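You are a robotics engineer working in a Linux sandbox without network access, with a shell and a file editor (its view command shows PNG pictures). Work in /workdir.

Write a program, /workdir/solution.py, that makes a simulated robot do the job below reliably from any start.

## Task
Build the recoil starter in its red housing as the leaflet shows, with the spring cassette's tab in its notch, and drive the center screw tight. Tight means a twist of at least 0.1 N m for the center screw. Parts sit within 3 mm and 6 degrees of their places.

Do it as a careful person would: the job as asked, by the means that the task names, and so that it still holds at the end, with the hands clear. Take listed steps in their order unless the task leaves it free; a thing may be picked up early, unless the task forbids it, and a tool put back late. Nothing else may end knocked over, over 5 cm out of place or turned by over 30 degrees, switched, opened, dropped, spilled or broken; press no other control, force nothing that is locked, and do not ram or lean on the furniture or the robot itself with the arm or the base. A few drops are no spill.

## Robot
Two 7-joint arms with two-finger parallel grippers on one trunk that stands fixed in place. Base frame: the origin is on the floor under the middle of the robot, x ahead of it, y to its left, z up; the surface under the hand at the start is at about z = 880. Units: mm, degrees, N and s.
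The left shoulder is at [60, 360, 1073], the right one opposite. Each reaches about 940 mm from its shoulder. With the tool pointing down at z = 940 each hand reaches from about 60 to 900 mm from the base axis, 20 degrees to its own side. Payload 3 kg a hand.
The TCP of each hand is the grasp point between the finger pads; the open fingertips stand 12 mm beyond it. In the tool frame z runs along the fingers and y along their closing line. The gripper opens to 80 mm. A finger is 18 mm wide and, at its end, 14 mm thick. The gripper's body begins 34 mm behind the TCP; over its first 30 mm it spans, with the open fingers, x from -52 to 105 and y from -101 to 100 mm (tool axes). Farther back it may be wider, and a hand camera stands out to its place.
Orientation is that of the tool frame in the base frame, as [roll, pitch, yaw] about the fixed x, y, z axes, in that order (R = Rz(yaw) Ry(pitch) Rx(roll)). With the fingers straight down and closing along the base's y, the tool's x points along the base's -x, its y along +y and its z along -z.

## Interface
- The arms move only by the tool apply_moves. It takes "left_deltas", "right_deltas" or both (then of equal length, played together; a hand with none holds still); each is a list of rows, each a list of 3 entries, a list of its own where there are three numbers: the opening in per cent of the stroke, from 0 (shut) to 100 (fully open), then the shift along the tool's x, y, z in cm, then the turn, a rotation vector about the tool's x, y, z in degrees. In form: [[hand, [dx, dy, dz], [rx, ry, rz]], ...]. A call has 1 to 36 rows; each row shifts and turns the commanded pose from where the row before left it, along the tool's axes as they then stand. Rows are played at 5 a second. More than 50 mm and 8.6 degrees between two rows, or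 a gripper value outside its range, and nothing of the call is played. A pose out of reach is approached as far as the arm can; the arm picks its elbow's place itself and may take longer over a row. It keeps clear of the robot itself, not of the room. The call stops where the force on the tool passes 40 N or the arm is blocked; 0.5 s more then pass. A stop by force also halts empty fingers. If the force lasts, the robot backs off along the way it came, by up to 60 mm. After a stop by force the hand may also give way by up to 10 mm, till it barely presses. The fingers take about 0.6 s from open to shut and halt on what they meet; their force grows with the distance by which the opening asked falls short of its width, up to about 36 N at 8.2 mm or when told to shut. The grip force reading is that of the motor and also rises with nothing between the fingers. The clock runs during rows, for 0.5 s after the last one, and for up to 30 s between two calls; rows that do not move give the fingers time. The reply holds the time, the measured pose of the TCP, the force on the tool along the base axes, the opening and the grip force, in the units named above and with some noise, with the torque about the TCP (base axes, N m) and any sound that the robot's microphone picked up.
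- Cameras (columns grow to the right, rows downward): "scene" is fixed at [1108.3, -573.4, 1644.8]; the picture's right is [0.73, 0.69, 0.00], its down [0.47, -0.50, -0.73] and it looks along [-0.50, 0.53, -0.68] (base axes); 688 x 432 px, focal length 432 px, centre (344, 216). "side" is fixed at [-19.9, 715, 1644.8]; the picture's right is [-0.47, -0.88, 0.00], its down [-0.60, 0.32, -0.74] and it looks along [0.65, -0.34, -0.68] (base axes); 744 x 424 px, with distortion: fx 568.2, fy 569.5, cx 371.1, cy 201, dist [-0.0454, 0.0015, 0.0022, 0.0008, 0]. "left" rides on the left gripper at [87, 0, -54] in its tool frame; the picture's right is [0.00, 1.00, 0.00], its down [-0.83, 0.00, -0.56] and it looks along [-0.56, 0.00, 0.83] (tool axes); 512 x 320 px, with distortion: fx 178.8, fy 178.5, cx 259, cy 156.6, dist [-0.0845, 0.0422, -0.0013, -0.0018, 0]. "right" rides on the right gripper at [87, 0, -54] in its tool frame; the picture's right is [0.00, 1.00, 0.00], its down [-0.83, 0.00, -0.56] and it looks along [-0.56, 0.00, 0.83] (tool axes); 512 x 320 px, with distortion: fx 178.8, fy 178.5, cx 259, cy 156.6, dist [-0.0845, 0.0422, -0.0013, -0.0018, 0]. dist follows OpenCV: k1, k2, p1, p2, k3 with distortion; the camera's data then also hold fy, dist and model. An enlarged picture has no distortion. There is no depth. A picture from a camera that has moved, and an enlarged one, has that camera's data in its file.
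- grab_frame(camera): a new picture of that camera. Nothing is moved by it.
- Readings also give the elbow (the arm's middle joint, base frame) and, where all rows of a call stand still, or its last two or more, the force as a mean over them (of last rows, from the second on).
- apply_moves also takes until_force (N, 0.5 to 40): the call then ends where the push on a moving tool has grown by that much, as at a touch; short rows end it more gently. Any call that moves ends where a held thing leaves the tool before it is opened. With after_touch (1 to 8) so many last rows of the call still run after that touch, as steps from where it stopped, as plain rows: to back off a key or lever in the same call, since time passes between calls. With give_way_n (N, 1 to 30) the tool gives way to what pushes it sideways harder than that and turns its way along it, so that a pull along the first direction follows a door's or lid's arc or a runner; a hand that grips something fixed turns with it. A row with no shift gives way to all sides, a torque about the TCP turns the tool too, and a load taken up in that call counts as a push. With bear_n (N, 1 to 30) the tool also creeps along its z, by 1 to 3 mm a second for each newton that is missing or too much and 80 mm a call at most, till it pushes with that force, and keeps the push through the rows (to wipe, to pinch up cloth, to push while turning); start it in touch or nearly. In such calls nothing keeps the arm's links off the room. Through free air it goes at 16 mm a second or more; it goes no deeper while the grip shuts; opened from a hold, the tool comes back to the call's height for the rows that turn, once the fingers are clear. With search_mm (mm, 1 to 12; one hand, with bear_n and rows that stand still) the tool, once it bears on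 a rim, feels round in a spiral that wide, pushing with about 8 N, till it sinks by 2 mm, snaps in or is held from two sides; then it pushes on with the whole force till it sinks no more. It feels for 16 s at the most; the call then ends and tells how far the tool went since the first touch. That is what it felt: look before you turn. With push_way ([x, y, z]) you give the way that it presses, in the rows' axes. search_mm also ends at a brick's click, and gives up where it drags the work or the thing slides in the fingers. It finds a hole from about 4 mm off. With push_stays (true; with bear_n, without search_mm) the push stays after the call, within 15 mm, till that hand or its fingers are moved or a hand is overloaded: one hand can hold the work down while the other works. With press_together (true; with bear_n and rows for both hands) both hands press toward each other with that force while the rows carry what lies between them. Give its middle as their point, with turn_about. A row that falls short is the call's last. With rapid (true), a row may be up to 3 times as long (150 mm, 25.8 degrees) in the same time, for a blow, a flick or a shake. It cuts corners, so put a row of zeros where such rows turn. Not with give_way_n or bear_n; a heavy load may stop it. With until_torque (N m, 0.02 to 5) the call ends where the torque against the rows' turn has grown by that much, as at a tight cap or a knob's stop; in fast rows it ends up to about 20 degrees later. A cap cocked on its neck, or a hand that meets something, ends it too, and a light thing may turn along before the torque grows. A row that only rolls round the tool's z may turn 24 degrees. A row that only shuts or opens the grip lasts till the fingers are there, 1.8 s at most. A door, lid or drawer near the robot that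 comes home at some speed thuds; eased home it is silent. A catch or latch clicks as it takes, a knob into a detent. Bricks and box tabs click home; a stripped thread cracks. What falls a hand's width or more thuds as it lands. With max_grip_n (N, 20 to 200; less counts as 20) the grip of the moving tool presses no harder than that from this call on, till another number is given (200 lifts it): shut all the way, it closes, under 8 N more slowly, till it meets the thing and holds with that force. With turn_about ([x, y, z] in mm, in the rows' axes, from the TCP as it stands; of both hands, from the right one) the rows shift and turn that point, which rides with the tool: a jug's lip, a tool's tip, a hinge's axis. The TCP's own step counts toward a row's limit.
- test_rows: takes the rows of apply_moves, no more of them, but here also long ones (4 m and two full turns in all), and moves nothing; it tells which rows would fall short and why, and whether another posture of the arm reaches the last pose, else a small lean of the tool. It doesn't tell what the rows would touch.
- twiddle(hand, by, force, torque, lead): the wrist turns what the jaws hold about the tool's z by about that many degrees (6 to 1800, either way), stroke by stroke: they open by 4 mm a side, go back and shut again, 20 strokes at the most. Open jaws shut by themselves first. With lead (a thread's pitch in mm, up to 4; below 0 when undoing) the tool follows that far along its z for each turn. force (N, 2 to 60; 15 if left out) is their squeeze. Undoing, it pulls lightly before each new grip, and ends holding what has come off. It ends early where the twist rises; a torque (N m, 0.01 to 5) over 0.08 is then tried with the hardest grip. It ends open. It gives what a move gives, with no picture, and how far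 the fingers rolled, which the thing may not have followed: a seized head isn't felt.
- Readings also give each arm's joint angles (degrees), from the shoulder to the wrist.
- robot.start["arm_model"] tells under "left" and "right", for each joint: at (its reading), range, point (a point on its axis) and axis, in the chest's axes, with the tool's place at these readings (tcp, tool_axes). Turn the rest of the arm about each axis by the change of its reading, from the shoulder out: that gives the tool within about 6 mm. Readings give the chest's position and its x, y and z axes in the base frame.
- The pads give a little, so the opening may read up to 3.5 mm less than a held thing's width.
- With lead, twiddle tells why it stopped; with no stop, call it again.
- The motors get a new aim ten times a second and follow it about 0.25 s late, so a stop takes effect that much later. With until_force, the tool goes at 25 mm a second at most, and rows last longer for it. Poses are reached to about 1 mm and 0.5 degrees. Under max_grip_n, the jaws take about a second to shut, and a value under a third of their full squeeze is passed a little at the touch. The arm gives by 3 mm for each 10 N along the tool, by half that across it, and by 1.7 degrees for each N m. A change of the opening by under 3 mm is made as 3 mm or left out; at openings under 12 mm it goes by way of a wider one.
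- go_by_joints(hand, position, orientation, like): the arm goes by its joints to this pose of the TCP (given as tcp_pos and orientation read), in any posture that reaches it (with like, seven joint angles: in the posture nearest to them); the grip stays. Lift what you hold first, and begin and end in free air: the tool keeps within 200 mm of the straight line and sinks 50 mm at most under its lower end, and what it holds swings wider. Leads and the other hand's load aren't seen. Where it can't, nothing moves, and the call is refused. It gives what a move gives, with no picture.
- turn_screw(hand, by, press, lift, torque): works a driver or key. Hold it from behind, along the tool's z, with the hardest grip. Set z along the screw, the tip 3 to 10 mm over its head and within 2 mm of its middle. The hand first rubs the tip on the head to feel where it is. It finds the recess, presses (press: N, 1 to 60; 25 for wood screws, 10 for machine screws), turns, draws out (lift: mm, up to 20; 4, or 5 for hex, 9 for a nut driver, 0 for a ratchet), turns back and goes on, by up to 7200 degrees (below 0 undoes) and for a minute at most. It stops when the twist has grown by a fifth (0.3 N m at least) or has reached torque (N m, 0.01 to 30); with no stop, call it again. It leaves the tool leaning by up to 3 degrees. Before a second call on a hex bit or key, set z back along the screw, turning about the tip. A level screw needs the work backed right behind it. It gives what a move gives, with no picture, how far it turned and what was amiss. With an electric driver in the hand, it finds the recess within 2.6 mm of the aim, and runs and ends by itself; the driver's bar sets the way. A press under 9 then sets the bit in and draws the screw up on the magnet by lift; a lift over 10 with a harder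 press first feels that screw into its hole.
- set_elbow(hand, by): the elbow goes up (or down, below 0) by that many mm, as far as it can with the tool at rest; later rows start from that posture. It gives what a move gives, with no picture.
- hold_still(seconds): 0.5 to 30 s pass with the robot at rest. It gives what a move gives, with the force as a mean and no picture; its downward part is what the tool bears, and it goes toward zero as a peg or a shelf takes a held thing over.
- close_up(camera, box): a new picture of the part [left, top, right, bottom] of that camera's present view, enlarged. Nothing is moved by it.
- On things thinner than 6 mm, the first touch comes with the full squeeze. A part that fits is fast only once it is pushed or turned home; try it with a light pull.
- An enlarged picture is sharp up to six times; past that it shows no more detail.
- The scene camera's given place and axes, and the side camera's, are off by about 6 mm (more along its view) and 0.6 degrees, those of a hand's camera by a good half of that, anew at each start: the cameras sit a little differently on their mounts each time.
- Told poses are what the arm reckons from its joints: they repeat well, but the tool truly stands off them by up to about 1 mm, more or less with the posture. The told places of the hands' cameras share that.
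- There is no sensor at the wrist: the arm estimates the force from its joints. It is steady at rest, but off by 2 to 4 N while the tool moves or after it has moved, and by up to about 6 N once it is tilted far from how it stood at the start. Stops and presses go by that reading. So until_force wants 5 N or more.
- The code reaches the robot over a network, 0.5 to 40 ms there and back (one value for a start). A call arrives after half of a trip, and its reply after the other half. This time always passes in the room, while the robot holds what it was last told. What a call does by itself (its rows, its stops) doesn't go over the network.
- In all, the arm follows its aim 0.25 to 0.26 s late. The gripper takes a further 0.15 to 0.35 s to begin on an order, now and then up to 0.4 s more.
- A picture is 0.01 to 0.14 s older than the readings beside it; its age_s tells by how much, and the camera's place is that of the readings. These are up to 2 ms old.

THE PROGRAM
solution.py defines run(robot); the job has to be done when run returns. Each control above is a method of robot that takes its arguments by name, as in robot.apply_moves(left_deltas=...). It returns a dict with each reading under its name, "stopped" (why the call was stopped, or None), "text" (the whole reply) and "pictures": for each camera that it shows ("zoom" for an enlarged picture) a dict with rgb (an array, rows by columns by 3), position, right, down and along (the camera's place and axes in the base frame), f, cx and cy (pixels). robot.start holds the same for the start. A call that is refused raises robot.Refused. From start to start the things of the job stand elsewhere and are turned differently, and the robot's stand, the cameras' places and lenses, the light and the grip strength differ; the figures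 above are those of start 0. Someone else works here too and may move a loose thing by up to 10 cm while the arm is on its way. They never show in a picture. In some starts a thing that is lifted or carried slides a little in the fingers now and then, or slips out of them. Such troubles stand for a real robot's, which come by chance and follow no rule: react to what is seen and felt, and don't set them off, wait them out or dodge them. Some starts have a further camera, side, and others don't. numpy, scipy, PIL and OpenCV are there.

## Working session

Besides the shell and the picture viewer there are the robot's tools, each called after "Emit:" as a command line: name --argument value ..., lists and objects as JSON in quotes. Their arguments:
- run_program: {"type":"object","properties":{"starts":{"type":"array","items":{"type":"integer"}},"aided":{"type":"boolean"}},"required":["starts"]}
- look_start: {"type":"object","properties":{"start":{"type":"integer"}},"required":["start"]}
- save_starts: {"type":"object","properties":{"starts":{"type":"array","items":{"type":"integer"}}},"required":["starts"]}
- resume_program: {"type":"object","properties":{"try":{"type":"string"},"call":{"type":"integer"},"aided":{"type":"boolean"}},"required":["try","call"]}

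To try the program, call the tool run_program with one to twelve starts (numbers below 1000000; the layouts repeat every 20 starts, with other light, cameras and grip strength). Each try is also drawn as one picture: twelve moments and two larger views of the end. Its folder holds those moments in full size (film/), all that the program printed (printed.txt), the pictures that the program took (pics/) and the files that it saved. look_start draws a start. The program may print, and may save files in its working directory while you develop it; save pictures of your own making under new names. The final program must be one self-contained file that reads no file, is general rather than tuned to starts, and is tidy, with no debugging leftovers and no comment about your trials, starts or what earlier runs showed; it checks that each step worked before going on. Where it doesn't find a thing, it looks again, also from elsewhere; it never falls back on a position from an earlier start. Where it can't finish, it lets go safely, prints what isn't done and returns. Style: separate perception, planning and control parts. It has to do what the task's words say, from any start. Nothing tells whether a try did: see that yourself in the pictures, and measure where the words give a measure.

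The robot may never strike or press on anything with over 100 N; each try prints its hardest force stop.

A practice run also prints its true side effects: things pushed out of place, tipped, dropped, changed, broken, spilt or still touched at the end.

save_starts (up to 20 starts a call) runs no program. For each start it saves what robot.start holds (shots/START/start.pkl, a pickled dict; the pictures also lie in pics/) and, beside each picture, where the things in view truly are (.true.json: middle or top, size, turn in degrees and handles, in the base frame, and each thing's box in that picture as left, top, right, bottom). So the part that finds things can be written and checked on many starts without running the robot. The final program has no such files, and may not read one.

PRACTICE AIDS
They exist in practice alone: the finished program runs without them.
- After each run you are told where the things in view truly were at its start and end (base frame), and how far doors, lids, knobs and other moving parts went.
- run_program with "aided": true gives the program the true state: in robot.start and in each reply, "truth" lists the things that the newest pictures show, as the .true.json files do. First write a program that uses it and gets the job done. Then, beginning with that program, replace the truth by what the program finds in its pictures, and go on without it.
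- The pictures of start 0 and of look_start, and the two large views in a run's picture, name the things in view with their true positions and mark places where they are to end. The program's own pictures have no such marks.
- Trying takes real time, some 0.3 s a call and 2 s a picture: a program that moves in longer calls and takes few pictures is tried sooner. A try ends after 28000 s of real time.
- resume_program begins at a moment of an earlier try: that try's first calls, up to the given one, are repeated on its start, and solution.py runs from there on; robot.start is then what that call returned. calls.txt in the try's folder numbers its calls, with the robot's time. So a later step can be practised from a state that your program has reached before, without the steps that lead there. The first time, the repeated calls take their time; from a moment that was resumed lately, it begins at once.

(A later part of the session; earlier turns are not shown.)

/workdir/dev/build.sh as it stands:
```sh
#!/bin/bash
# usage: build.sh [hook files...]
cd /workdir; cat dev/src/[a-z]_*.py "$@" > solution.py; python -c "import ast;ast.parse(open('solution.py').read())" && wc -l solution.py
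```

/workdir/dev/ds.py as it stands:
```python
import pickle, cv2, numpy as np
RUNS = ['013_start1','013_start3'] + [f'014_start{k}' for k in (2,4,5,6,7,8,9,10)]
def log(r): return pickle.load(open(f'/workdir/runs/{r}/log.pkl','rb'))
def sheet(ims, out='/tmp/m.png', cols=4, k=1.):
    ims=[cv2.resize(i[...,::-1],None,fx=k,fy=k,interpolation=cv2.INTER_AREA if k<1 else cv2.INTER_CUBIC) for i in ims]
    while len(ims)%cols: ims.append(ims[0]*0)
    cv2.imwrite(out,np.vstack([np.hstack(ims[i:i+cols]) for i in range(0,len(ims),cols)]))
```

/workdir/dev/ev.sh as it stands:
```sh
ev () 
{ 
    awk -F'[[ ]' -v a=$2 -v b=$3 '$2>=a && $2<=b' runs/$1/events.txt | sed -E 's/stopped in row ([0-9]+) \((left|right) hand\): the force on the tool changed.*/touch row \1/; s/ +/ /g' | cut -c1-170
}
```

```bash
cd /workdir; sed -n 420,833p dev/src/e_control.py
```

```text
        found = respun(part, views, found, others)
        item.pose = found.pose
        return found.support > CERTAIN

    def confirm(self, item):
        """Looks whether the item sits in its place."""
        item.seated = True
        try:
            item.seated = self.inspect(item) and item.sits()
        except Setback:
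            item.seated = False
        return item.seated

    def follow_board(self):
        """Looks whether the housing is still where it was; if not, the whole board has slid."""
        before = self.bench.housing.pose
        for spot in self.planner.lookouts(origin(before)):
            frame = slid_housing(self.overview(spot, 190), moved_to(before, spot))
            views = self.views(self.crew.nearer(origin(frame)), origin(frame) + 30 * UP, [100])
            found = track(RIM, views, frame, [], (3, 0.5, 0.1, 3))
            if found.support > FAINT:
                break
        else:
            raise Stuck(self.bench.housing, 'is nowhere to be seen')
        if found.support > CERTAIN and sum(difference(found.pose, before)) > 3:
            change = found.pose @ inverse(before)
            self.bench.move_board(change)
            for hold in filter(None, (arm.hold for arm in self.crew.arms.values())):
                hold.source = change @ hold.source

    def measure_fit(self, arm):
        """With an item held over its seat, measures both."""
        item = arm.hold.item
        frame = arm.pose @ arm.hold.frame
        seat = np.r_[item.base.middle[:2], origin(item.goal(frame))[2]]
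        views = [arm.view(origin(frame), max(item.part.shape.radius + 8, 22)),
                 arm.view(seat, min(item.base.part.shape.radius + 5, 85))]
        slack = 1.2, 1, 2, 2 * bool(item.part.period)
        found = track(item.part.shape, views, frame, self.bench.besides(item), slack)
        if found.support > FAINT:
            arm.hold.frame = inverse(arm.pose) @ found.pose
        self.refit_base(item, views, arm.pose @ arm.hold.frame)

    def measure_bit(self, arm):
        """With the other hand's camera, measures the held driver's tip against the screw's head."""
        helper, plate, screw = self.crew.other(arm), self.bench.plate, self.bench.screw
        frame, views = arm.pose @ arm.hold.frame, []
        for tool in self.planner.side_views(helper.side, screw.middle):
            self.crew.travel(helper, tool, alone=False)
            views.append(helper.view(origin(frame) + 8 * UP, 38))
            if not align(views[-1:], PLATE.shape, plate.pose, [(SCREW.standing, screw.pose)]):
                raise Slid(plate)
            align(views[-1:], SCREW.standing, screw.pose, [], 0.3)
        bit = track(DRIVER.shape, views, frame, [], (4, 2, 1.5, 0))
        if bit.support < FAINT:
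            raise Setback('the bit does not show over the screw')
        pads = point_in(frame, DRIVING_JAW.point)
        frame = turned(frame, swing(origin(frame) - pads, origin(bit.pose) - pads), pads)
        arm.hold.frame = inverse(arm.pose) @ moved_to(frame, origin(bit.pose))


class Builder:
    """The steps of the job."""

    def __init__(self, robot):
        self.crew = Crew(robot)
        self.bench, self.planner, self.scout = self.crew.bench, self.crew.planner, Scout(self.crew)
        self.shaken = False

    def steps(self):
        """What is to be done, in order: its name and the method that does it."""
        return [('find the kit', self.find_kit),
                *((f'fit the {item.part.name}', partial(self.assemble, item)) for item in self.bench.steps),
                ('run the screw in', self.run_in),
                ('drive the screw tight', self.tighten),
                ('put the screwdriver back', self.put_driver_back)]

    def persist(self, step):
        patience, mishap = PATIENCE, None
        while patience > 0:
            try:
                if mishap:
                    self.recover(mishap)
                return step()
            except Setback as setback:
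                patience, mishap = patience - setback.weight, setback
        raise Unfinished(f'too much went wrong, and now {mishap}')

    def recover(self, mishap):
        """Frees the hands and finds the board again; that comes first if the board may have slid."""
        print(f'Trying again: {mishap}.')
        self.shaken = True
        if not isinstance(mishap, Slid):
            self.let_go()
        if self.bench.housing.pose is not None:
            self.scout.follow_board()
        self.let_go()

    def let_go(self):
        """Puts back whatever a hand still holds or, failing that, lays it down where the hand is."""
        for arm in self.crew.arms.values():
            with suppress(Setback):
                if arm.hold:
                    self.set_down(arm, arm.hold.source)
            with suppress(Setback):
                if arm.hold:
                    arm.shift((self.bench.table - lowest(arm.hold.item.part.shape, arm.pose @ arm.hold.frame)) * UP,
                              step=3, until_force=6)
                    self.release(arm)

    def withdraw(self):
        self.let_go()
        for arm in self.crew.arms.values():
            with suppress(Setback):
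                self.crew.park(arm)

    def find_kit(self):
        self.scout.calibrate()
        self.scout.survey()

    def close_on(self, arm, item, frame, plan, away, others, slack):
        """From a short way off: a last look at the item, then the fingers go round it and shut.

        Returns the item's pose as seen.
        """
        part = item.part
        views = [arm.view(point_in(frame, part.shape.middle), min(part.shape.radius + 10, 100))]
        seen = track(part.at_rest(frame), views, frame, others, slack)
        strayed = difference(seen.pose @ plan.grasp, frame @ plan.grasp)[0] > 6 + part.shape.radius / 25
        if seen.support < FAINT and views[0].unblocked(placed(frame, part.shape.core), others).mean() < 0.4:
            seen.pose = frame
        elif seen.support < FAINT or strayed:
            item.mirages.append(point_in(frame, part.shape.middle))
            raise Setback(f'the {part.name} is no longer where it was')
        tool = seen.pose @ plan.grasp
        item.refused.append(tool)
        arm.settle(shifted(tool, 14 * away))
        stopped = arm.move(tool, step=2, until_force=8)
        if not stopped or difference(arm.pose, tool)[0] < 3:
            if stopped:
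                arm.shift(away)
            arm.grip(0, max_grip_n=part.grip)
            if -plan.shrink < arm.opening - plan.width < 2:
                item.refused, item.mirages = [], []
                return seen.pose
            arm.grip(min(arm.opening, plan.width) + SPARE)
        arm.shift(15 * away, step=4)
        raise Setback(f'the fingers did not get a hold on the {part.name}')

    def take(self, item, plan):
        """Picks the item up as planned; returns the arm."""
        arm = self.crew.arms[plan.side]
        arm.gap, away = plan.width + SPARE, way_out(item.pose @ plan.grasp)
        item.refused.append(item.pose @ plan.grasp)
        self.crew.travel(arm, shifted(item.pose @ plan.grasp, APPROACH * away))
        item.refused.pop()
        slack = 1.2, 0.7, 0.5, 2 * bool(item.part.period)
        frame = self.close_on(arm, item, item.pose, plan, away, self.bench.besides(item), slack)
        arm.hold = Hold(item, inverse(arm.pose) @ frame, arm.opening, frame)
        item.pose, item.seated, item.doubtful, item.fallen = None, False, False, False
        item.home = frame if item.home is None else item.home
        arm.shift(16 * UP, step=4)
        return arm

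    def pass_on(self, giver, plan):
        """Holds the item out for the other hand, which takes it over; returns that arm."""
        hold, taker, onward = giver.hold, self.crew.other(giver), plan.onward
        shape = hold.item.part.shape
        self.crew.travel(giver, plan.goal @ inverse(hold.frame))
        frame = giver.pose @ hold.frame
        tool, taker.gap = frame @ onward.grasp, onward.width + SPARE
        self.crew.travel(taker, tool @ pose(-STAND_OFF * UP), alone=False)
        try:
            taker.move(tool @ pose(-APPROACH * UP), step=12)
            giver.pause()
            frame = self.close_on(taker, hold.item, frame, onward, -axis(tool), giver.fingers, (1.5, 1.5, 3, 3))
        except Setback:
            taker.move(tool @ pose(-STAND_OFF * UP), step=12)
            raise
        upright = moved_to(onward.goal, origin(hold.source))
        upright = shifted(upright, (lowest(shape, hold.source) - lowest(shape, upright)) * UP)
        taker.hold = Hold(hold.item, inverse(taker.pose) @ frame, taker.opening, upright)
        giver.release(plan.width + SPARE)
        giver.move(giver.aim @ pose(-20 * UP), step=4)
        giver.move(giver.aim @ pose(-STAND_OFF * UP), step=15)
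        return taker

    def release(self, arm):
        """Opens a little and rises off the item."""
        item = arm.hold.item
        item.pose, item.refused = arm.pose @ arm.hold.frame, []
        arm.release(arm.hold.opening + 7)
        arm.shift(15 * UP, step=4)

    def set_down(self, arm, frame):
        tool = frame @ inverse(arm.hold.frame)
        self.crew.travel(arm, shifted(tool, 18 * UP))
        arm.settle(shifted(tool, 14 * UP))
        arm.move(shifted(tool, -4 * UP), step=2, until_force=6)
        self.release(arm)

    def lay_out(self, item):
        """Lays the item back in its old place, or else out in the open; tells whether there was a way to."""
        fits_its_rack = item.part.standing is None or tilt_of(item.pose) < 10
        homeward = item.home is not None and not item.at_home() and fits_its_rack
        plan = homeward and self.planner.homing(item) or self.planner.removal(item)
        if plan:
            self.set_down(self.take(item, plan), plan.goal)
        return plan is not None

    def push_clear(self, item):
        """Pushes or drags the item toward the open with shut fingers; tells whether there was a way to."""
        plan = self.planner.nudge(item)
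        if plan is None:
            return False
        arm, start = self.crew.arms[plan.side], item.pose @ plan.grasp
        arm.gap = plan.width
        item.nudged.append(start)
        self.crew.travel(arm, shifted(start, APPROACH * UP))
        arm.settle(shifted(start, 14 * UP))
        if arm.move(start, step=2, until_force=8):
            arm.shift(-plan.press * UP)
        arm.shift(origin(plan.goal) - origin(item.pose), step=3, until_force=10)
        arm.shift(15 * UP, step=4)
        item.pose, item.whereabouts, item.refused = None, origin(plan.goal), []
        return True

    def get_at(self, item):
        """Finds the item, and pushes it elsewhere where the fingers keep failing on it."""
        self.scout.locate(item)
        if self.bench.beside_reel(item, item.pose):
            raise Stuck(item, 'has fallen in beside the reel')
        if len(item.refused) > 2 and self.push_clear(item):
            self.get_at(item)
        elif len(item.refused) > 4:
            item.refused = []
            raise Stuck(item, 'gives the fingers no hold')

    def move_aside(self, item):
        if not (self.lay_out(item) or self.push_clear(item)):
            raise Stuck(item, 'cannot be taken as it lies')

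    def fetch(self, item, planning):
        """Finds the item and picks it up, after moving it if it lies badly; returns the arm and the plan."""
        for _ in range(4):
            self.get_at(item)
            plan = planning(item)
            if plan:
                return self.take(item, plan), plan
            self.move_aside(item)
        raise Setback(f'the {item.part.name} still lies badly')

    def take_out(self, item):
        """Brings the item out of the housing, if it is in there."""
        for _ in range(4):
            if self.bench.may_be_inside(item):
                self.get_at(item)
            if not self.bench.may_be_inside(item):
                item.buried = False
                return
            self.move_aside(item)
        raise Setback(f'the {item.part.name} is still in the housing')

    def push_home(self, arm, goal):
        """Pushes the held item down, afresh from where it catches while that helps; returns how proud it stays."""
        heights = [origin(arm.pose @ arm.hold.frame)[2] - origin(goal)[2]]
        for _ in range(3):
            stopped = arm.shift(-(heights[-1] + 3.5) * UP, step=1.5, until_force=8)
            heights.append(origin(arm.pose @ arm.hold.frame)[2] - origin(goal)[2])
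            if not stopped or heights[-1] < 2 or heights[-2] - heights[-1] < 4:
                break
        return heights[-1]

    def insert(self, arm, goal):
        """Lines the held item up over its seat and pushes it home."""
        item = arm.hold.item
        self.crew.travel(arm, shifted(goal @ inverse(arm.hold.frame), (item.part.entry + 7) * UP))
        for count, peck in enumerate(PECKS):
            self.scout.measure_fit(arm)
            goal = item.goal(arm.pose @ arm.hold.frame)
            tool = shifted(goal @ inverse(arm.hold.frame), peck)
            arm.settle(shifted(tool, (item.part.entry + 3) * UP), origin(arm.hold.frame))
            proud = self.push_home(arm, goal)
            if proud < min(0.55 * item.part.entry, 2 + count / 2):
                arm.move(shifted(item.goal(goal, exact=True) @ inverse(arm.hold.frame), max(proud, 0) * UP), step=1)
                return
            arm.move(shifted(tool, (item.part.entry + 7) * UP), step=4)
        raise Setback(f'the {item.part.name} does not go in')

    def fit(self, item):
        """Brings one part to its seat, after clearing what is in its way, and checks that it sits there."""
        for cover in self.bench.above(item):
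            self.take_out(cover)
        if not item.untouched:
            self.scout.locate(item)
            if item.sits() and self.scout.confirm(item):
                return
        arm, plan = self.fetch(item, self.planner.delivery)
        if plan.onward:
            arm, plan = self.pass_on(arm, plan), plan.onward
        self.insert(arm, plan.goal)
        self.release(arm)
        if not self.scout.confirm(item):
            raise Setback(f'the {item.part.name} does not sit in its place')

    def dig_out(self):
        """Takes out all that is on the reel, the reel, and then what has fallen in beside it."""
        for item in sorted(self.bench.above(self.bench.cassette), key=lambda item: item.buried):
            self.take_out(item)

    def assemble(self, last):
        """Fits the parts that do not sit yet, in their order, up to this one."""
        steps = self.bench.steps
        try:
            if self.shaken:
                for item in self.bench.exposed:
                    self.scout.confirm(item)
                self.shaken = any(item.home is not None and not item.seated for item in steps)
            if any(item.buried for item in steps):
                self.dig_out()
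            for item in steps[:steps.index(last) + 1]:
                if not item.seated:
                    self.fit(item)
        except Stuck as stuck:
            stuck.item.forget_if_doubtful()
            stuck.item.buried |= self.bench.reel.seated and self.bench.may_be_inside(stuck.item)
            raise

    def run_in(self):
        """Turns the screw down with the fingers."""
        if not self.bench.screw.seated:
            self.assemble(self.bench.screw)
        arm = self.crew.nearer(self.bench.screw.middle)
        for _ in range(8):
            arm.gap = SCREW.jaws[0].width + SPARE
            self.crew.travel(arm, shifted(self.planner.over_screw(arm.side), 14 * UP))
            self.scout.refit_base(self.bench.screw, [arm.view(self.bench.plate.middle, 32)], self.bench.screw.pose)
            left, tool = self.bench.thread_left, self.planner.over_screw(arm.side)
            arm.settle(shifted(tool, 7 * UP))
            arm.move(tool, step=2, until_force=8)
            hard = arm.twiddle(min(left / PITCH + 0.7, 2.7), PITCH)
            arm.shift(12 * UP, step=4)
            self.bench.screw.pose = shifted(self.bench.screw.pose, -min(left, 2.7 * PITCH) * UP)
            self.bench.screw.seated = self.scout.inspect(self.bench.screw)
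            if not self.bench.screw.seated:
                raise Setback('the screw does not show in its hole')
            if self.bench.thread_left < (1.0 if hard else 0.3):
                return
        raise Unfinished('the screw does not run in')

    def tighten(self):
        arm, plan = self.fetch(self.bench.driver, lambda driver: self.planner.driving(driver.pose))
        for _ in range(8):
            self.stand_on_screw(arm, plan.goal)
            if self.stroke(arm):
                self.crew.park(self.crew.other(arm))
                return
        raise Setback('the screw does not get tight')

    def stand_on_screw(self, arm, goal):
        """Sets the held driver upright, with its tip on the middle of the screw's head."""
        self.crew.travel(arm, shifted(goal @ inverse(arm.hold.frame), 14 * UP), alone=False)
        for _ in range(4):
            self.scout.measure_bit(arm)
            miss = origin(goal) - origin(arm.pose @ arm.hold.frame)
            arm.settle(shifted(goal @ inverse(arm.hold.frame), 5 * UP), origin(arm.hold.frame))
            if length(miss[:2]) < 1.2:
                break
        if not arm.shift(-12 * UP, step=1, until_force=6):
            raise Setback('the bit does not meet the screw')

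    def stroke(self, arm):
        """Turns the driver on under a light push and lifts it off; tells whether the screw was tight."""
        tip, down = origin(arm.hold.frame).tolist(), (-UP @ arm.pose[:3, :3]).tolist()

        def turn(angle):
            rows = [arm.row(turn=np.multiply(down, angle / 4))] * 4 + [arm.row()] * 2
            arm.play(rows, turn_about=tip, bear_n=10, push_way=down)
            return arm.torque

        idle = loaded = turn(0)
        for _ in range(round(STROKE / 6)):
            loaded = turn(6)
            if loaded > idle + 2.2 * TIGHT:
                break
        turn(-6)
        arm.rise(15)
        return loaded - arm.torque > TIGHT

    def put_driver_back(self):
        driver = self.bench.driver
        self.let_go()
        for _ in range(3):
            self.scout.follow_board()
            self.scout.locate(driver)
            if driver.at_home():
                return
            arm, plan = self.fetch(driver, self.planner.homing)
            self.set_down(arm, plan.goal)
        raise Unfinished('the screwdriver does not stay in its place')


def run(robot):
    builder = Builder(robot)
    steps = builder.steps()
    try:
        while steps:
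            builder.persist(steps[0][1])
            del steps[0]
        print('The starter is built and its screw is tight.')
    except Exception as reason:
        print(f'Stopped: {reason}. Not done: {", ".join(name for name, _ in steps)}.')
    finally:
        builder.withdraw()
```

```bash
cd /workdir; . dev/ev.sh; ev 058_start134 1640 1740 | cut -c1-200 | head -90; ls runs/058_start134 | head; cat dev/mkdrop.sh; cat dev/lib.py
```

```text
[1641 2800s] #321 track housing align sup 0.95 [768.5, -18.6, 888.1, 0.0, -0.3, 0.1] d [ 0.2 0. -0.2 -0.1 0.1 -0.1] 0.5s
[1641 2800s] #322 track friction plate refit_base sup 0.74 [768.1, -18.4, 936.9, -0.0, -0.1, 0.2] d [ 0.3 -0.2 0.2 -0. -0.1 0. ] 0.4s
[1641 2800s] #323 track center screw* inspect sup 0.84 [767.8, -18.9, 934.0, -0.4, 0.4, -14.1] d [-0.1 -0.1 -0.1 -0.3 0.2 0. ] 0.2s
[1641 2800s] DONE run the screw in
[1645 2806s] #324 identify screwdriver examine sup 0.70 [692.4, -348.0, 896.8, -67.3, -67.0, -70.8] d [ 0.1 -0.1 0.4 -0.1 0. 0.2] 0.5s
[1648 2812s] #325 track screwdriver close_on sup 0.88 [691.3, -348.1, 895.9, -67.5, -67.0, -70.9] d [-1. -0.1 -1. -0. 0. -0.2] 0.1s
[1654 2818s] settled [-0. -0.3 0.4] [-0.2 -0.2 0. ]
[1657 2822s] grip 32.7 44.4
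[1658 2824s] TAKEN screwdriver right [ 21. 38. 4. 86. -37. 77. -49.] tilt 87.0
[1658 2824s] FETCHED ('right', 32.5, [5.0, -0.0, 168.3, -163.1, 0.0, 76.1], 'cost', 13.4, 'goal', [767.9, -18.8, 951.8, -0.0, -0.0, -91.3], 'twist', np.float64(-69.0))
[1663 2832s] DROPPED screwdriver [([790.0, 59.0, 921.0], -56.0, 126)]
[1663 2832s] PRINT Trying again: (dropped on purpose).
[1669 2839s] #326 track rim follow_board sup 0.78 [767.2, -18.2, 889.0, 0.1, -0.3, -0.1] d [-0.5 0.7 0.5 0. 0. -0.2] 0.2s
[1671 2840s] guess screwdriver 529 [([1074.0, -147.0, 869.0], 59, 0.75), ([847.0, -19.0, 946.0], 104, 0.6), ([986.0, -54.0, 891.0], 53, 0.41)] 1.8s
[1676 2850s] #327 identify screwdriver examine sup 0.20 [674.2, 214.0, 920.5, 99.2, -48.2, 94.1] d [ 2.7 -30.9 28.7 4.7 3.5 1.9] 4.3s
[1679 2860s] guess screwdriver 532 [([698.0, -36.0, 926.0], 59, 0.22)] 0.4s
[1681 2864s] guess screwdriver 533 [] 0.0s
[1684 2869s] guess screwdriver 534 [([860.0, -25.0, 925.0], 97, 0.7), ([670.0, 220.0, 887.0], 87, 0.32)] 0.7s
[1688 2873s] #328 identify screwdriver examine sup 0.29 [675.2, 219.2, 910.3, 91.8, -47.1, 96.7] d [ 5.3 -1.2 23.2 -0. -0. -3. ] 4.0s
[1691 2882s] guess screwdriver 537 [([707.0, -20.0, 916.0], 87, 0.25)] 0.4s
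[1694 2886s] guess screwdriver 538 [([766.0, 131.0, 890.0], 48, 0.46)] 0.4s
[1698 2889s] #329 identify screwdriver examine sup 0.17 [655.3, 233.3, 969.7, 117.3, -54.9, 80.1] d [-111. 102. 79.4 35.6 -91.2 122.8] 3.9s
[1701 2898s] guess screwdriver 541 [] 0.0s
[1703 2901s] guess screwdriver 542 [] 0.0s
[1706 2904s] guess screwdriver 543 [] 0.0s
[1709 2908s] guess screwdriver 544 [] 0.0s
[1712 2913s] guess screwdriver 545 [([732.0, 154.0, 925.0], 23, 0.47), ([1077.0, 245.0, 883.0], 60, 0.46)] 0.7s
[1716 2917s] #330 identify screwdriver examine sup -0.05 [756.2, 102.8, 968.7, -33.0, -55.5, -55.1] d [ 24.5 -51. 44. -58.2 33.8 57.9] 3.7s
[1719 2925s] guess screwdriver 548 [] 0.0s
[1722 2929s] guess screwdriver 549 [] 0.0s
[1725 2932s] guess screwdriver 550 [] 0.0s
[1728 2937s] guess screwdriver 551 [] 0.0s
[1728 2937s] PRINT Trying again: the screwdriver is nowhere to be seen.
[1735 2945s] #331 track rim follow_board sup 0.88 [767.7, -18.5, 888.1, 0.1, -0.3, -0.3] d [-0.7 0.6 -0.5 -0. 0.1 0.2] 0.2s
[1737 2947s] guess screwdriver 555 [([1065.0, -151.0, 865.0], 58, 0.78), ([851.0, -13.0, 938.0], 103, 0.6), ([985.0, -46.0, 895.0], 55, 0.53)] 1.6s
calls.txt
events.txt
film
film.png
log.pkl
pics
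printed.txt
solution.py
#!/bin/bash
# usage: mkdrop.sh "{'rope reel':3}" reel
cd /workdir; sed "s/{DROPS}/$1/; s/{LAST}/'$2'/" dev/drops.py > /tmp/x.py; dev/build.sh dev/hooks.py /tmp/x.py
import sys, os, pickle, glob
os.chdir('/workdir'); sys.path.insert(0,'/workdir/dev')
for _f in sorted(glob.glob('dev/src/[a-z]_*.py')): exec(compile(open(_f).read(),_f,'exec'))
from ds import RUNS, log, sheet
np.set_printoptions(suppress=True, linewidth=190, precision=2)
_a=np.degrees(np.arcsin(.5628)); _r=np.radians(_a)
MOUNT=np.eye(4); MOUNT[:3,3]=[86.6,0,-53.6]; MOUNT[:3,:3]=np.array([[0,1,0],[-np.cos(_r),0,-np.sin(_r)],[-np.sin(_r),0,np.cos(_r)]]).T
def draw(view, items, others=(), k=1., gain=1.):
    im=cv2.resize(np.clip(view.rgb*gain,0,255).astype(np.uint8),None,fx=k,fy=k,interpolation=cv2.INTER_CUBIC)
    for shape,frame in items:
        p,_=visible_contours(shape,frame,view,others)
        for u in view.pixels(placed(frame,p)): cv2.circle(im,tuple(int(a) for a in np.clip((u*k-.5)*16,-1e5,1e5)),14,(0,255,0),-1,cv2.LINE_AA,4)
    return im
def vec(T): return np.r_[origin(T),turn_of(T)]
def calib(L,h):
    E=[e for e in L if e['tag']=='finger' and e['hand']==h]
    S=[(finger_shape(e['last'][h+'_opening']),View(e['pic'],MOUNT)) for e in E]
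    g=np.arange(-10,10.1,1); F=pose(np.array(list(itertools.product(g,g,g))))@FINGER_AXES
    sc=sum(likeness(s,F,v,1,None,2) for s,v in S)/3; T=F[sc.argmax()]
    f=fit(S,T,[5,5,5,.35,.35,.35],pivot=point_in(inverse(T),origin(MOUNT)),reaches=(1,.6,.4,.3,.3))
    mount=FINGER_AXES@inverse(f.pose)@MOUNT
    s,v=S[2]; p=np.array([[sg*(9+11.8),z,8.74] for sg in(-1,1) for z in range(-3,8)])
    white=np.median(v.lookup(cv2.GaussianBlur(v.rgb,(0,0),2),v.pixels(placed(f.pose,p))),0)+8
    return mount,white
def tool_of(e): return camera_pose(e['pic'])@inverse(MOUNT)
def mkview(e,cal):
    h=e['hand']; T=tool_of(e); v=View(e['pic'],T@cal[h][0],cal[h][1],[(finger_shape(e['last'][h+'_opening']),T@FINGER_AXES)]); v.tool=T; v.e=e; return v
def rect(v,c,z,half,n=600,gain=1):
    g=np.linspace(-half,half,n); Yy,Xx=np.meshgrid(g,g)
    uv=v.pixels(np.stack([c[0]-Xx,c[1]-Yy,0*Xx+z],-1)).astype(np.float32)-.5
    return np.clip(cv2.remap(v.rgb,uv,None,cv2.INTER_CUBIC)*gain,0,255).astype(np.uint8)
SHAPES={p.name+k:s for p in (HOUSING,CASSETTE,REEL,COLLAR,PAWL,PLATE,SCREW,DRIVER) for s,k in ((p.shape,''),(p.standing,'*')) if s}
SHAPES['rim']=RIM
PARTS={p.name:p for p in (HOUSING,CASSETTE,REEL,COLLAR,PAWL,PLATE,SCREW,DRIVER)}
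class Run:
    def __init__(s,name):
        s.name=name; d=pickle.load(open(f'runs/{name}/log.pkl','rb')); s.views,s.fits=d['views'],d['fits']
    def view(s,i):
        e=s.views[i]; v=View(dict(rgb=cv2.imdecode(e['jpg'],1),f=e['f'],cx=e['centre'][0],cy=e['centre'][1]),e['camera'],e['white'],[(finger_shape(e['opening']),e['tool']@FINGER_AXES)]); v.e=e; v.index=i; return v
    def args(s,k):
        f=s.fits[k]; return (PARTS if f['kind']=='identify' else SHAPES)[f['name']],[s.view(i) for i in f['views']],f['frame'],[(SHAPES[n],T) for n,T in f['others'] if n]
    def show(s,k,T=None,gain=1.3):
        f=s.fits[k]; what,V,_,O=s.args(k); T=f['pose'] if T is None else T
        return [draw(v,[(what.at_rest(T) if isinstance(what,Part) else what,T)],O,gain=gain) for v in V]
def truth(e,name): return [(t['centre'],t['yaw'],t['tilt']) for t in e['truth'] or [] if name in t['name']]
```

```bash
cd /workdir; cat dev/src/b_models.py
```

```text
# ---------------------------------------------------------------------------
# Models of the hand and of the parts
# ---------------------------------------------------------------------------

FINGERTIP = 12.0
FULL_OPENING = 80.0
GENTLE_GRIP, FULL_GRIP = 20, 200
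CAMERA_PLACE = (87, 0, -54)  # roughly, in the tool frame
FINGER_AXES = pose(turn=np.full(3, 120 / np.sqrt(3)))  # has its z along the tool's x


def finger_shape(opening):
    """Both fingers at an opening, as the hand camera sees them, in FINGER_AXES."""
    solids, edges = [], []
    for side in (-1, 1):
        def at(x, outward, z):
            return side * (opening / 2 + outward), z, x

        for corners in ([(0, -5.3), (0, 9.8), (14.2, 9.8), (14.2, -5.3)],
                        [(8.2, -5.3), (15, -5.3), (36, -34), (20, -34)]):
            solids.append(Prism([at(0, *corner)[:2] for corner in corners], -8.6, 8.6))
        for start, end, count in (((8.7, 9.39, -5.37), (8.7, 9.39, 8), 12),
                                  ((8.7, 14.32, -5.37), (8.7, 14.28, 8), 8),
                                  ((8.7, 2, 9.67), (8.7, 13, 9.89), 10),
                                  ((8.7, 1.5, -5.37), (8.7, 7.5, -5.37), 6),
                                  ((8.7, 8.01, -5.37), (-8.7, 8.01, -5.37), 10),
                                  ((-8.7, 1, -5.39), (-8.7, 7, -5.47), 8)):
            edges.append(line(at(*start), at(*end), count))
    return Shape(solids, edges)


def lattice(*values):
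    return np.array(list(itertools.product(*values)), float)


def finger_points(opening):
    """Points all over both fingers, in the tool frame."""
    layers = [(7, 0, 12, FINGERTIP), *((8.7, 0, 14, z) for z in (10, 5, 0, -5)),
              (9.4, 9, 19, -10), (10, 11, 24, -15), (10.5, 14, 29, -21), (11, 18, 34, -28)]
    one = np.vstack([lattice(np.linspace(-half, half, 5), np.linspace(inner, outer, 3), (z,))
                     for half, inner, outer, z in layers]) + Y * opening / 2
    return np.vstack([one, one * [1, -1, 1]])


PALM = Shape([box((-52, 52), (-100, 100), (-95, -34)), box((52, 105), (-30, 30), (-80, -38)), Round(60, -220, -95)])
PALM_POINTS = np.vstack([lattice(np.linspace(-52, 52, 7), np.linspace(-100, 100, 11), (-34,)),
                         lattice((70, 88, 105), (-30, 0, 30), (-40,)),
                         lattice((-54, 54), np.linspace(-100, 100, 7), (-44, -54, -64, -76, -90)),
                         lattice((0,), (-100, 100), (-49, -64)),
                         lattice((-60, 0, 60), (-60, 0, 60), (-110, -160, -210))])


EARS = {angle: heading(angle)[:2] * 81.9 for angle in (0, 120, 240)}
PULL_HANDLE = heading(60) * 105 + heading(150) * np.linspace(-25, 25, 9)[:, None] + 20 * UP
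WALL = Round(74.9, 5, 33.9, 71.2)


def rim_shape():
    """What shows of the housing, whatever is in it."""
    solids, edges = [WALL], [circle(74.9, 33.9, 60), circle(71.2, 33.9, 60, (-1, 1))]
    for angle, centre in EARS.items():
        solids += [Round(9.9, 30, 33.75, centre=centre), Round(3.5, 0, 38, centre=centre)]
        edges.append(circle(9.9, 33.75, 14, centre=centre, arc=(angle - 100, angle + 100)))
    return Shape(solids, edges)


RIM = rim_shape()


def housing_shape():
    """The origin is under the post, on the board; the notch faces -x."""
    post = Round(7.9, 5, 47)
    pull = Prism((heading(60) * [[98], [113], [113], [98]] + heading(150) * [[-35], [-35], [35], [35]])[:, :2], 5, 32)
    solids = [*RIM.solids, Round(74.9, 0, 5), Round(32.5, 5, 8.85, 28.6), post, Round(5, 46, 51.8), pull]
    edges = [RIM.edges, circle(4.3, 52.15, 16), circle(3.05, 52.15, 12, (-1, 1)),
             circle(28.56, 8.85, 24, (-1, 1), arc=(-165, 165)), circle(32.5, 8.85, 24, arc=(-165, 165))]
    for angle in range(0, 360, 15):
        edges += [line(*(heading(angle + side) * [[41.96], [64.91]] + 5.45 * UP), 2) for side in (-3.24, 3.24)]
        edges += [circle(radius, 5.45, 1, (0, 1), arc=(angle - 1, angle + 1)) for radius in (41.96, 64.91)]
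    return Shape(solids, edges, [(post, 8)])


def cassette_shape():
    """The tab points along -x."""
    case, tab = Round(27.9, 0, 9.4, 8.6), box((-37.4, -26), (-4.85, 4.85), (0, 7.8))
    edges = [circle(27.87, 9.7, 40), circle(27.87, 0, 30, (1, -1)), circle(25.16, 10.1, 50, (0, 1)),
             circle(10.07, 10.1, 20, (0, 1)), circle(9.8, 0, 20, (0, -1)), upright(tab, 0, 3), upright(tab, 3, 3),
             outline(tab, tab.high, 1, 1.2, (0, 2, 3)), outline(tab, tab.low, -1, 1.2, (0, 2, 3))]
    return Shape([case, tab], edges, [(case, 4)])


PAWL_HOLE = np.array([8.16, 18.92])


def reel_shape():
    ribs = [box(side * np.array(x), side * np.array(y), (22.75, 26.8))
            for side in (-1, 1) for x, y in (((-1, 9.2), (-26.8, -24.6)), ((7, 12), (-13.3, -11.1)))]
    solids = [Round(57.9, 0, 13.3, 8.3), Round(28.9, 13.3, 22.75, 8.3), *ribs]
    edges = [circle(57.9, 13.3, 80), circle(28.9, 22.75, 40), circle(8.32, 22.75, 20, (-1, 1))]
    return Shape(solids, edges + [circle(3.64, 22.75, 20, (-1, 1), side * PAWL_HOLE) for side in (-1, 1)])


def collar_shape():
    tube = Round(11.44, 0, 9.3, 8.59)
    edges = [circle(10.94, 9.67, 32), circle(9.13, 9.67, 28, (-1, 1)),
             circle(11.44, 0.3, 32, (1, -1)), circle(8.59, 0.3, 24, (-1, -1))]
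    return Shape([tube], edges, [(tube, 6)])


def pawl_shape(with_pin):
    """The origin is where the pin leaves the body; the blade points along x."""
    heel, pin = Round(4.6, 0, 9.05), Round(3.5, -6.75, 0)
    blade = Prism([(0, -4.6), (24.95, -4.35), (19, 3.5), (0, 4.6)], 0, 9.05)
    edges = [upright(blade, 1, 6), upright(blade, 2, 4)]
    for z, side in ((0, -1), (9.05, 1)):
        edges += [circle(4.6, z, 10, (1, side), arc=(90, 270)), outline(blade, z, side, 1.9, (0, 1, 2))]
    if with_pin:
        return Shape([heel, blade, pin], edges + [circle(3.5, -6.75, 14, (1, -1))], [(heel, 6), (pin, 6)])
    return Shape([heel, blade], edges, [(heel, 6)])


def plate_shape():
    hub = Round(12.9, 2.5, 10.4, 3.9)
    edges = [circle(26.4, 2.5, 48, (0, 1)), circle(27, 1.9, 40, (1, 0)), circle(27, 0.3, 40, (1, -1)),
             circle(12.4, 11, 32, (0, 1)), circle(13, 10.4, 24, (1, 0)), circle(3.95, 11, 16, (-1, 1))]
    return Shape([Round(26.8, 0, 2), hub], edges, [(hub, 4)])


def screw_shape(with_shank):
    """The origin is at the tip."""
    head, shank = Round(5.38, 13.7, 17.3), Round(2.9, 0, 13.7)
    edges = [circle(4.39, 17.8, 24), circle(5.38, 13.7, 24, (1, -1))]
    if with_shank:
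        return Shape([head, shank], edges + [circle(2.5, 0.1, 14, (1, -1))], [(head, 4), (shank, 10)])
    return Shape([head], edges, [(head, 4)])


def driver_shape():
    """The origin is at the tip; z runs up the shaft."""
    flanks = [(Round(2.9, 4, 14.7), 10), (Round(2.7, 14.7, 100), 16), (Round(12.5, 106, 124), 8),
              (Round(15.3, 138, 146), 2), (Round(16.1, 156, 194), 14)]
    solids = [Round(2.4, 0.8, 100), Round(11.8, 101, 205), Round(15.3, 140, 200)]
    edges = [circle(1, 0.6, 6, (1, -1)), circle(2.6, 14.75, 8, (1, 0)),
             circle(12.1, 125.6, 20, (1, 0)), circle(15.9, 191.3, 24, (1, 0))]
    return Shape(solids, edges, flanks)


BOARD_THICKNESS = 9.0
# In the housing's frame: the board that it is pegged to, the rack and the screwdriver's rails on that, and the table.
BOARD = Shape([box((-112, 112), (-345, 345), (-BOARD_THICKNESS, 0))])
RACKS = Shape([box((-18.5, 18.5), (-270.5, -129.5), (0, 13)),
               box((-94, -91), (-204, -133), (0, 4.5)), box((-57, -54), (-204, -133), (0, 4.5))])
TABLE = Shape([box((-700, 700), (-1200, 1200), (-60, -BOARD_THICKNESS))])
# A hand also keeps from under the housing's ears, and from beyond the board's ends, where tall things may stand.
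KEEP_OUT = Shape([*(Round(10, 0, 34, centre=centre) for centre in EARS.values()),
                  *(box((-200, 200), span, (20, 400)) for span in ((405, 600), (-600, -405)))])
# What is pushed about on the reel must not get over the gap round it.
REEL_GAP = Shape([Round(72, 5, 60, 56)])


# Colours are judged against the fingers' white, by the logarithms of red over
# green, of green over blue and of green itself.

def red(redness, yellowness, lightness):
    return redness > 0.45


def green(redness, yellowness, lightness):
    return (redness < -0.15) & (yellowness > 0.12)


def yellow(redness, yellowness, lightness):
    return (yellowness > 0.27 + 1.05 * redness) & (redness > -0.06) & (redness < 0.8)


def deep_yellow(redness, yellowness, lightness):
    """Counts more, the deeper it is than the wood in a glare."""
    return yellow(redness, yellowness, lightness) * np.clip((yellowness - 1.05 * redness - 0.2) / 0.4, 0, 1)


def grey(redness, yellowness, lightness):
    return (np.abs(redness) < 0.13) & (np.abs(yellowness) < 0.16)


def mirroring(redness, yellowness, lightness):
    """Bare metal that mirrors the red housing counts less, the redder it is."""
    return np.maximum(1 - redness, 0) * (redness > 0.13) * (yellowness < 0.1)


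def silver(redness, yellowness, lightness):
    return grey(redness, yellowness, lightness) * (lightness > -0.6) + mirroring(redness, yellowness, lightness)


def cool_grey(redness, yellowness, lightness):
    """Counts more, the cooler it is than the wood in a glare."""
    plain = grey(redness, yellowness, lightness) * np.exp(-10 * np.maximum(redness + yellowness, 0))
    return (plain + mirroring(redness, yellowness, lightness) * (yellowness < 0.05)) * (lightness > -1)


def ivory(redness, yellowness, lightness):
    return (redness > -0.03) & (redness < 0.16) & (yellowness > -0.02) & (yellowness < 0.22) & (lightness > -0.75)


def bright_ivory(redness, yellowness, lightness):
    """Counts more, the lighter it is than black plastic in a glare."""
    return ivory(redness, yellowness, lightness) * np.exp(4 * np.minimum(lightness, 0))


def steel(redness, yellowness, lightness):
    return (np.abs(redness) < 0.16) & (yellowness < 0.16)


def polished_steel(*tones):
    return np.maximum(steel(*tones), mirroring(*tones))


def black(redness, yellowness, lightness):
    """Counts less where it glares."""
    return steel(redness, yellowness, lightness) * np.clip(-lightness / 0.5, 0, 1)


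def bright_steel(redness, yellowness, lightness):
    """Counts more, the lighter and bluer it is than black plastic."""
    return steel(redness, yellowness, lightness) * np.exp(np.minimum(lightness - 3 * yellowness, 0))


def handle_colours(*tones):
    return green(*tones) | grey(*tones)


@dataclass(eq=False)
class Jaw:
    """A way to pinch a part."""
    point: tuple        # between the pads
    direction: tuple    # of closing; None is any across the part's axis
    width: float
    lean: float = 180   # how far the tool may lean from that axis
    cost: float = 0     # if it holds less well than another


@dataclass(eq=False)
class Part:
    """A kind of thing, and what the program knows about it."""
    name: str
    shape: Shape
    colour: object
    period: float        # it is the same after this turn about z; 0 if it is round
    rests: list          # its own directions that may point up when it lies about
    jaws: list = ()
    entry: float = 0     # how far it slides in its fit until it is seated
    standing: Shape = None  # what shows of it when it stands upright, if that needs a hole
    mark: tuple = None   # colour, middle and radius of the patch by which it is spotted from afar
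    rolls: bool = False  # it may stay on its edge after a fall

    def __post_init__(self):
        self.mark = self.mark or (self.colour, self.shape.middle, self.shape.radius)

    @property
    def grip(self):
        """A small part would shoot out of a hard grip if it slipped."""
        return GENTLE_GRIP if self.shape.radius < 30 else FULL_GRIP

    @property
    def bare_rests(self):
        """The rests that need no hole."""
        return self.rests[1:] if self.standing else self.rests

    def at_rest(self, frame):
        """What shows of the part when it rests in this pose."""
        return self.standing if self.standing and tilt_of(frame) < 10 else self.shape


HOUSING = Part('housing', housing_shape(), red, period=360, rests=[UP], mark=(red, (0, 0, 20), 75))
CASSETTE = Part('spring cassette', cassette_shape(), polished_steel, period=360, rests=[UP, -UP], entry=47,
                jaws=[Jaw((0, 0, 8), None, 56), Jaw((0, 0, 1.5), None, 56, cost=4)],
                mark=(bright_steel, (0, 0, 8), 25), rolls=True)
REEL = Part('rope reel', reel_shape(), black, period=180, rests=[UP], entry=37,
            jaws=[Jaw((0, 0, 20.5), None, 57.8)])
COLLAR = Part('friction collar', collar_shape(), ivory, period=0, rests=[UP, X], entry=14,
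              jaws=[Jaw((0, 0, 8), None, 22.9), Jaw((10, 0, 4.8), UP, 9.6)],
              mark=(bright_ivory, (0, 0, 4.7), 12))
PAWL = Part('pawl', pawl_shape(with_pin=True), yellow, period=360, rests=[UP, Y, -Y, -UP], entry=8,
            jaws=[Jaw((10.2, -2.1, 7), heading(-10), 30, lean=30), Jaw((14, 0, 4.5), UP, 9.1),
                  Jaw((0, 0, -4.5), None, 7), Jaw((14, 0, 8), Y, 8.6, cost=8)],
            standing=pawl_shape(with_pin=False), mark=(deep_yellow, (9, 0, 4), 10))
PLATE = Part('friction plate', plate_shape(), yellow, period=0, rests=[UP, -UP], entry=4,
             jaws=[Jaw((0, 0, 9), None, 25.8), Jaw((0, 0, 1), None, 53.8, cost=4)],
             mark=(deep_yellow, (0, 0, 5), 27))
SCREW = Part('center screw', screw_shape(with_shank=True), silver, period=0, rests=[UP, X + 0.17 * UP, -UP], entry=8,
             jaws=[Jaw((0, 0, 16), None, 10.8), Jaw((0, 0, 4), None, 6)],
             standing=screw_shape(with_shank=False), mark=(cool_grey, (0, 0, 15), 6))
DRIVER = Part('screwdriver', driver_shape(), handle_colours, period=0, rests=[X + 0.05 * UP],
              jaws=[Jaw((0, 0, 168), None, 32.5)],
              mark=(green, (0, 0, 113), 12))

DRIVING_JAW = Jaw((0, 0, 168), None, 32.5, lean=50)

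FLANGE_TOP = 28.3  # of the seated reel, over the board
PLATE_TOP = 10.9
HEAD_UNDERSIDE, HEAD_TOP = 13.7, 17.8  # from the screw's tip
PITCH = 1.0
```

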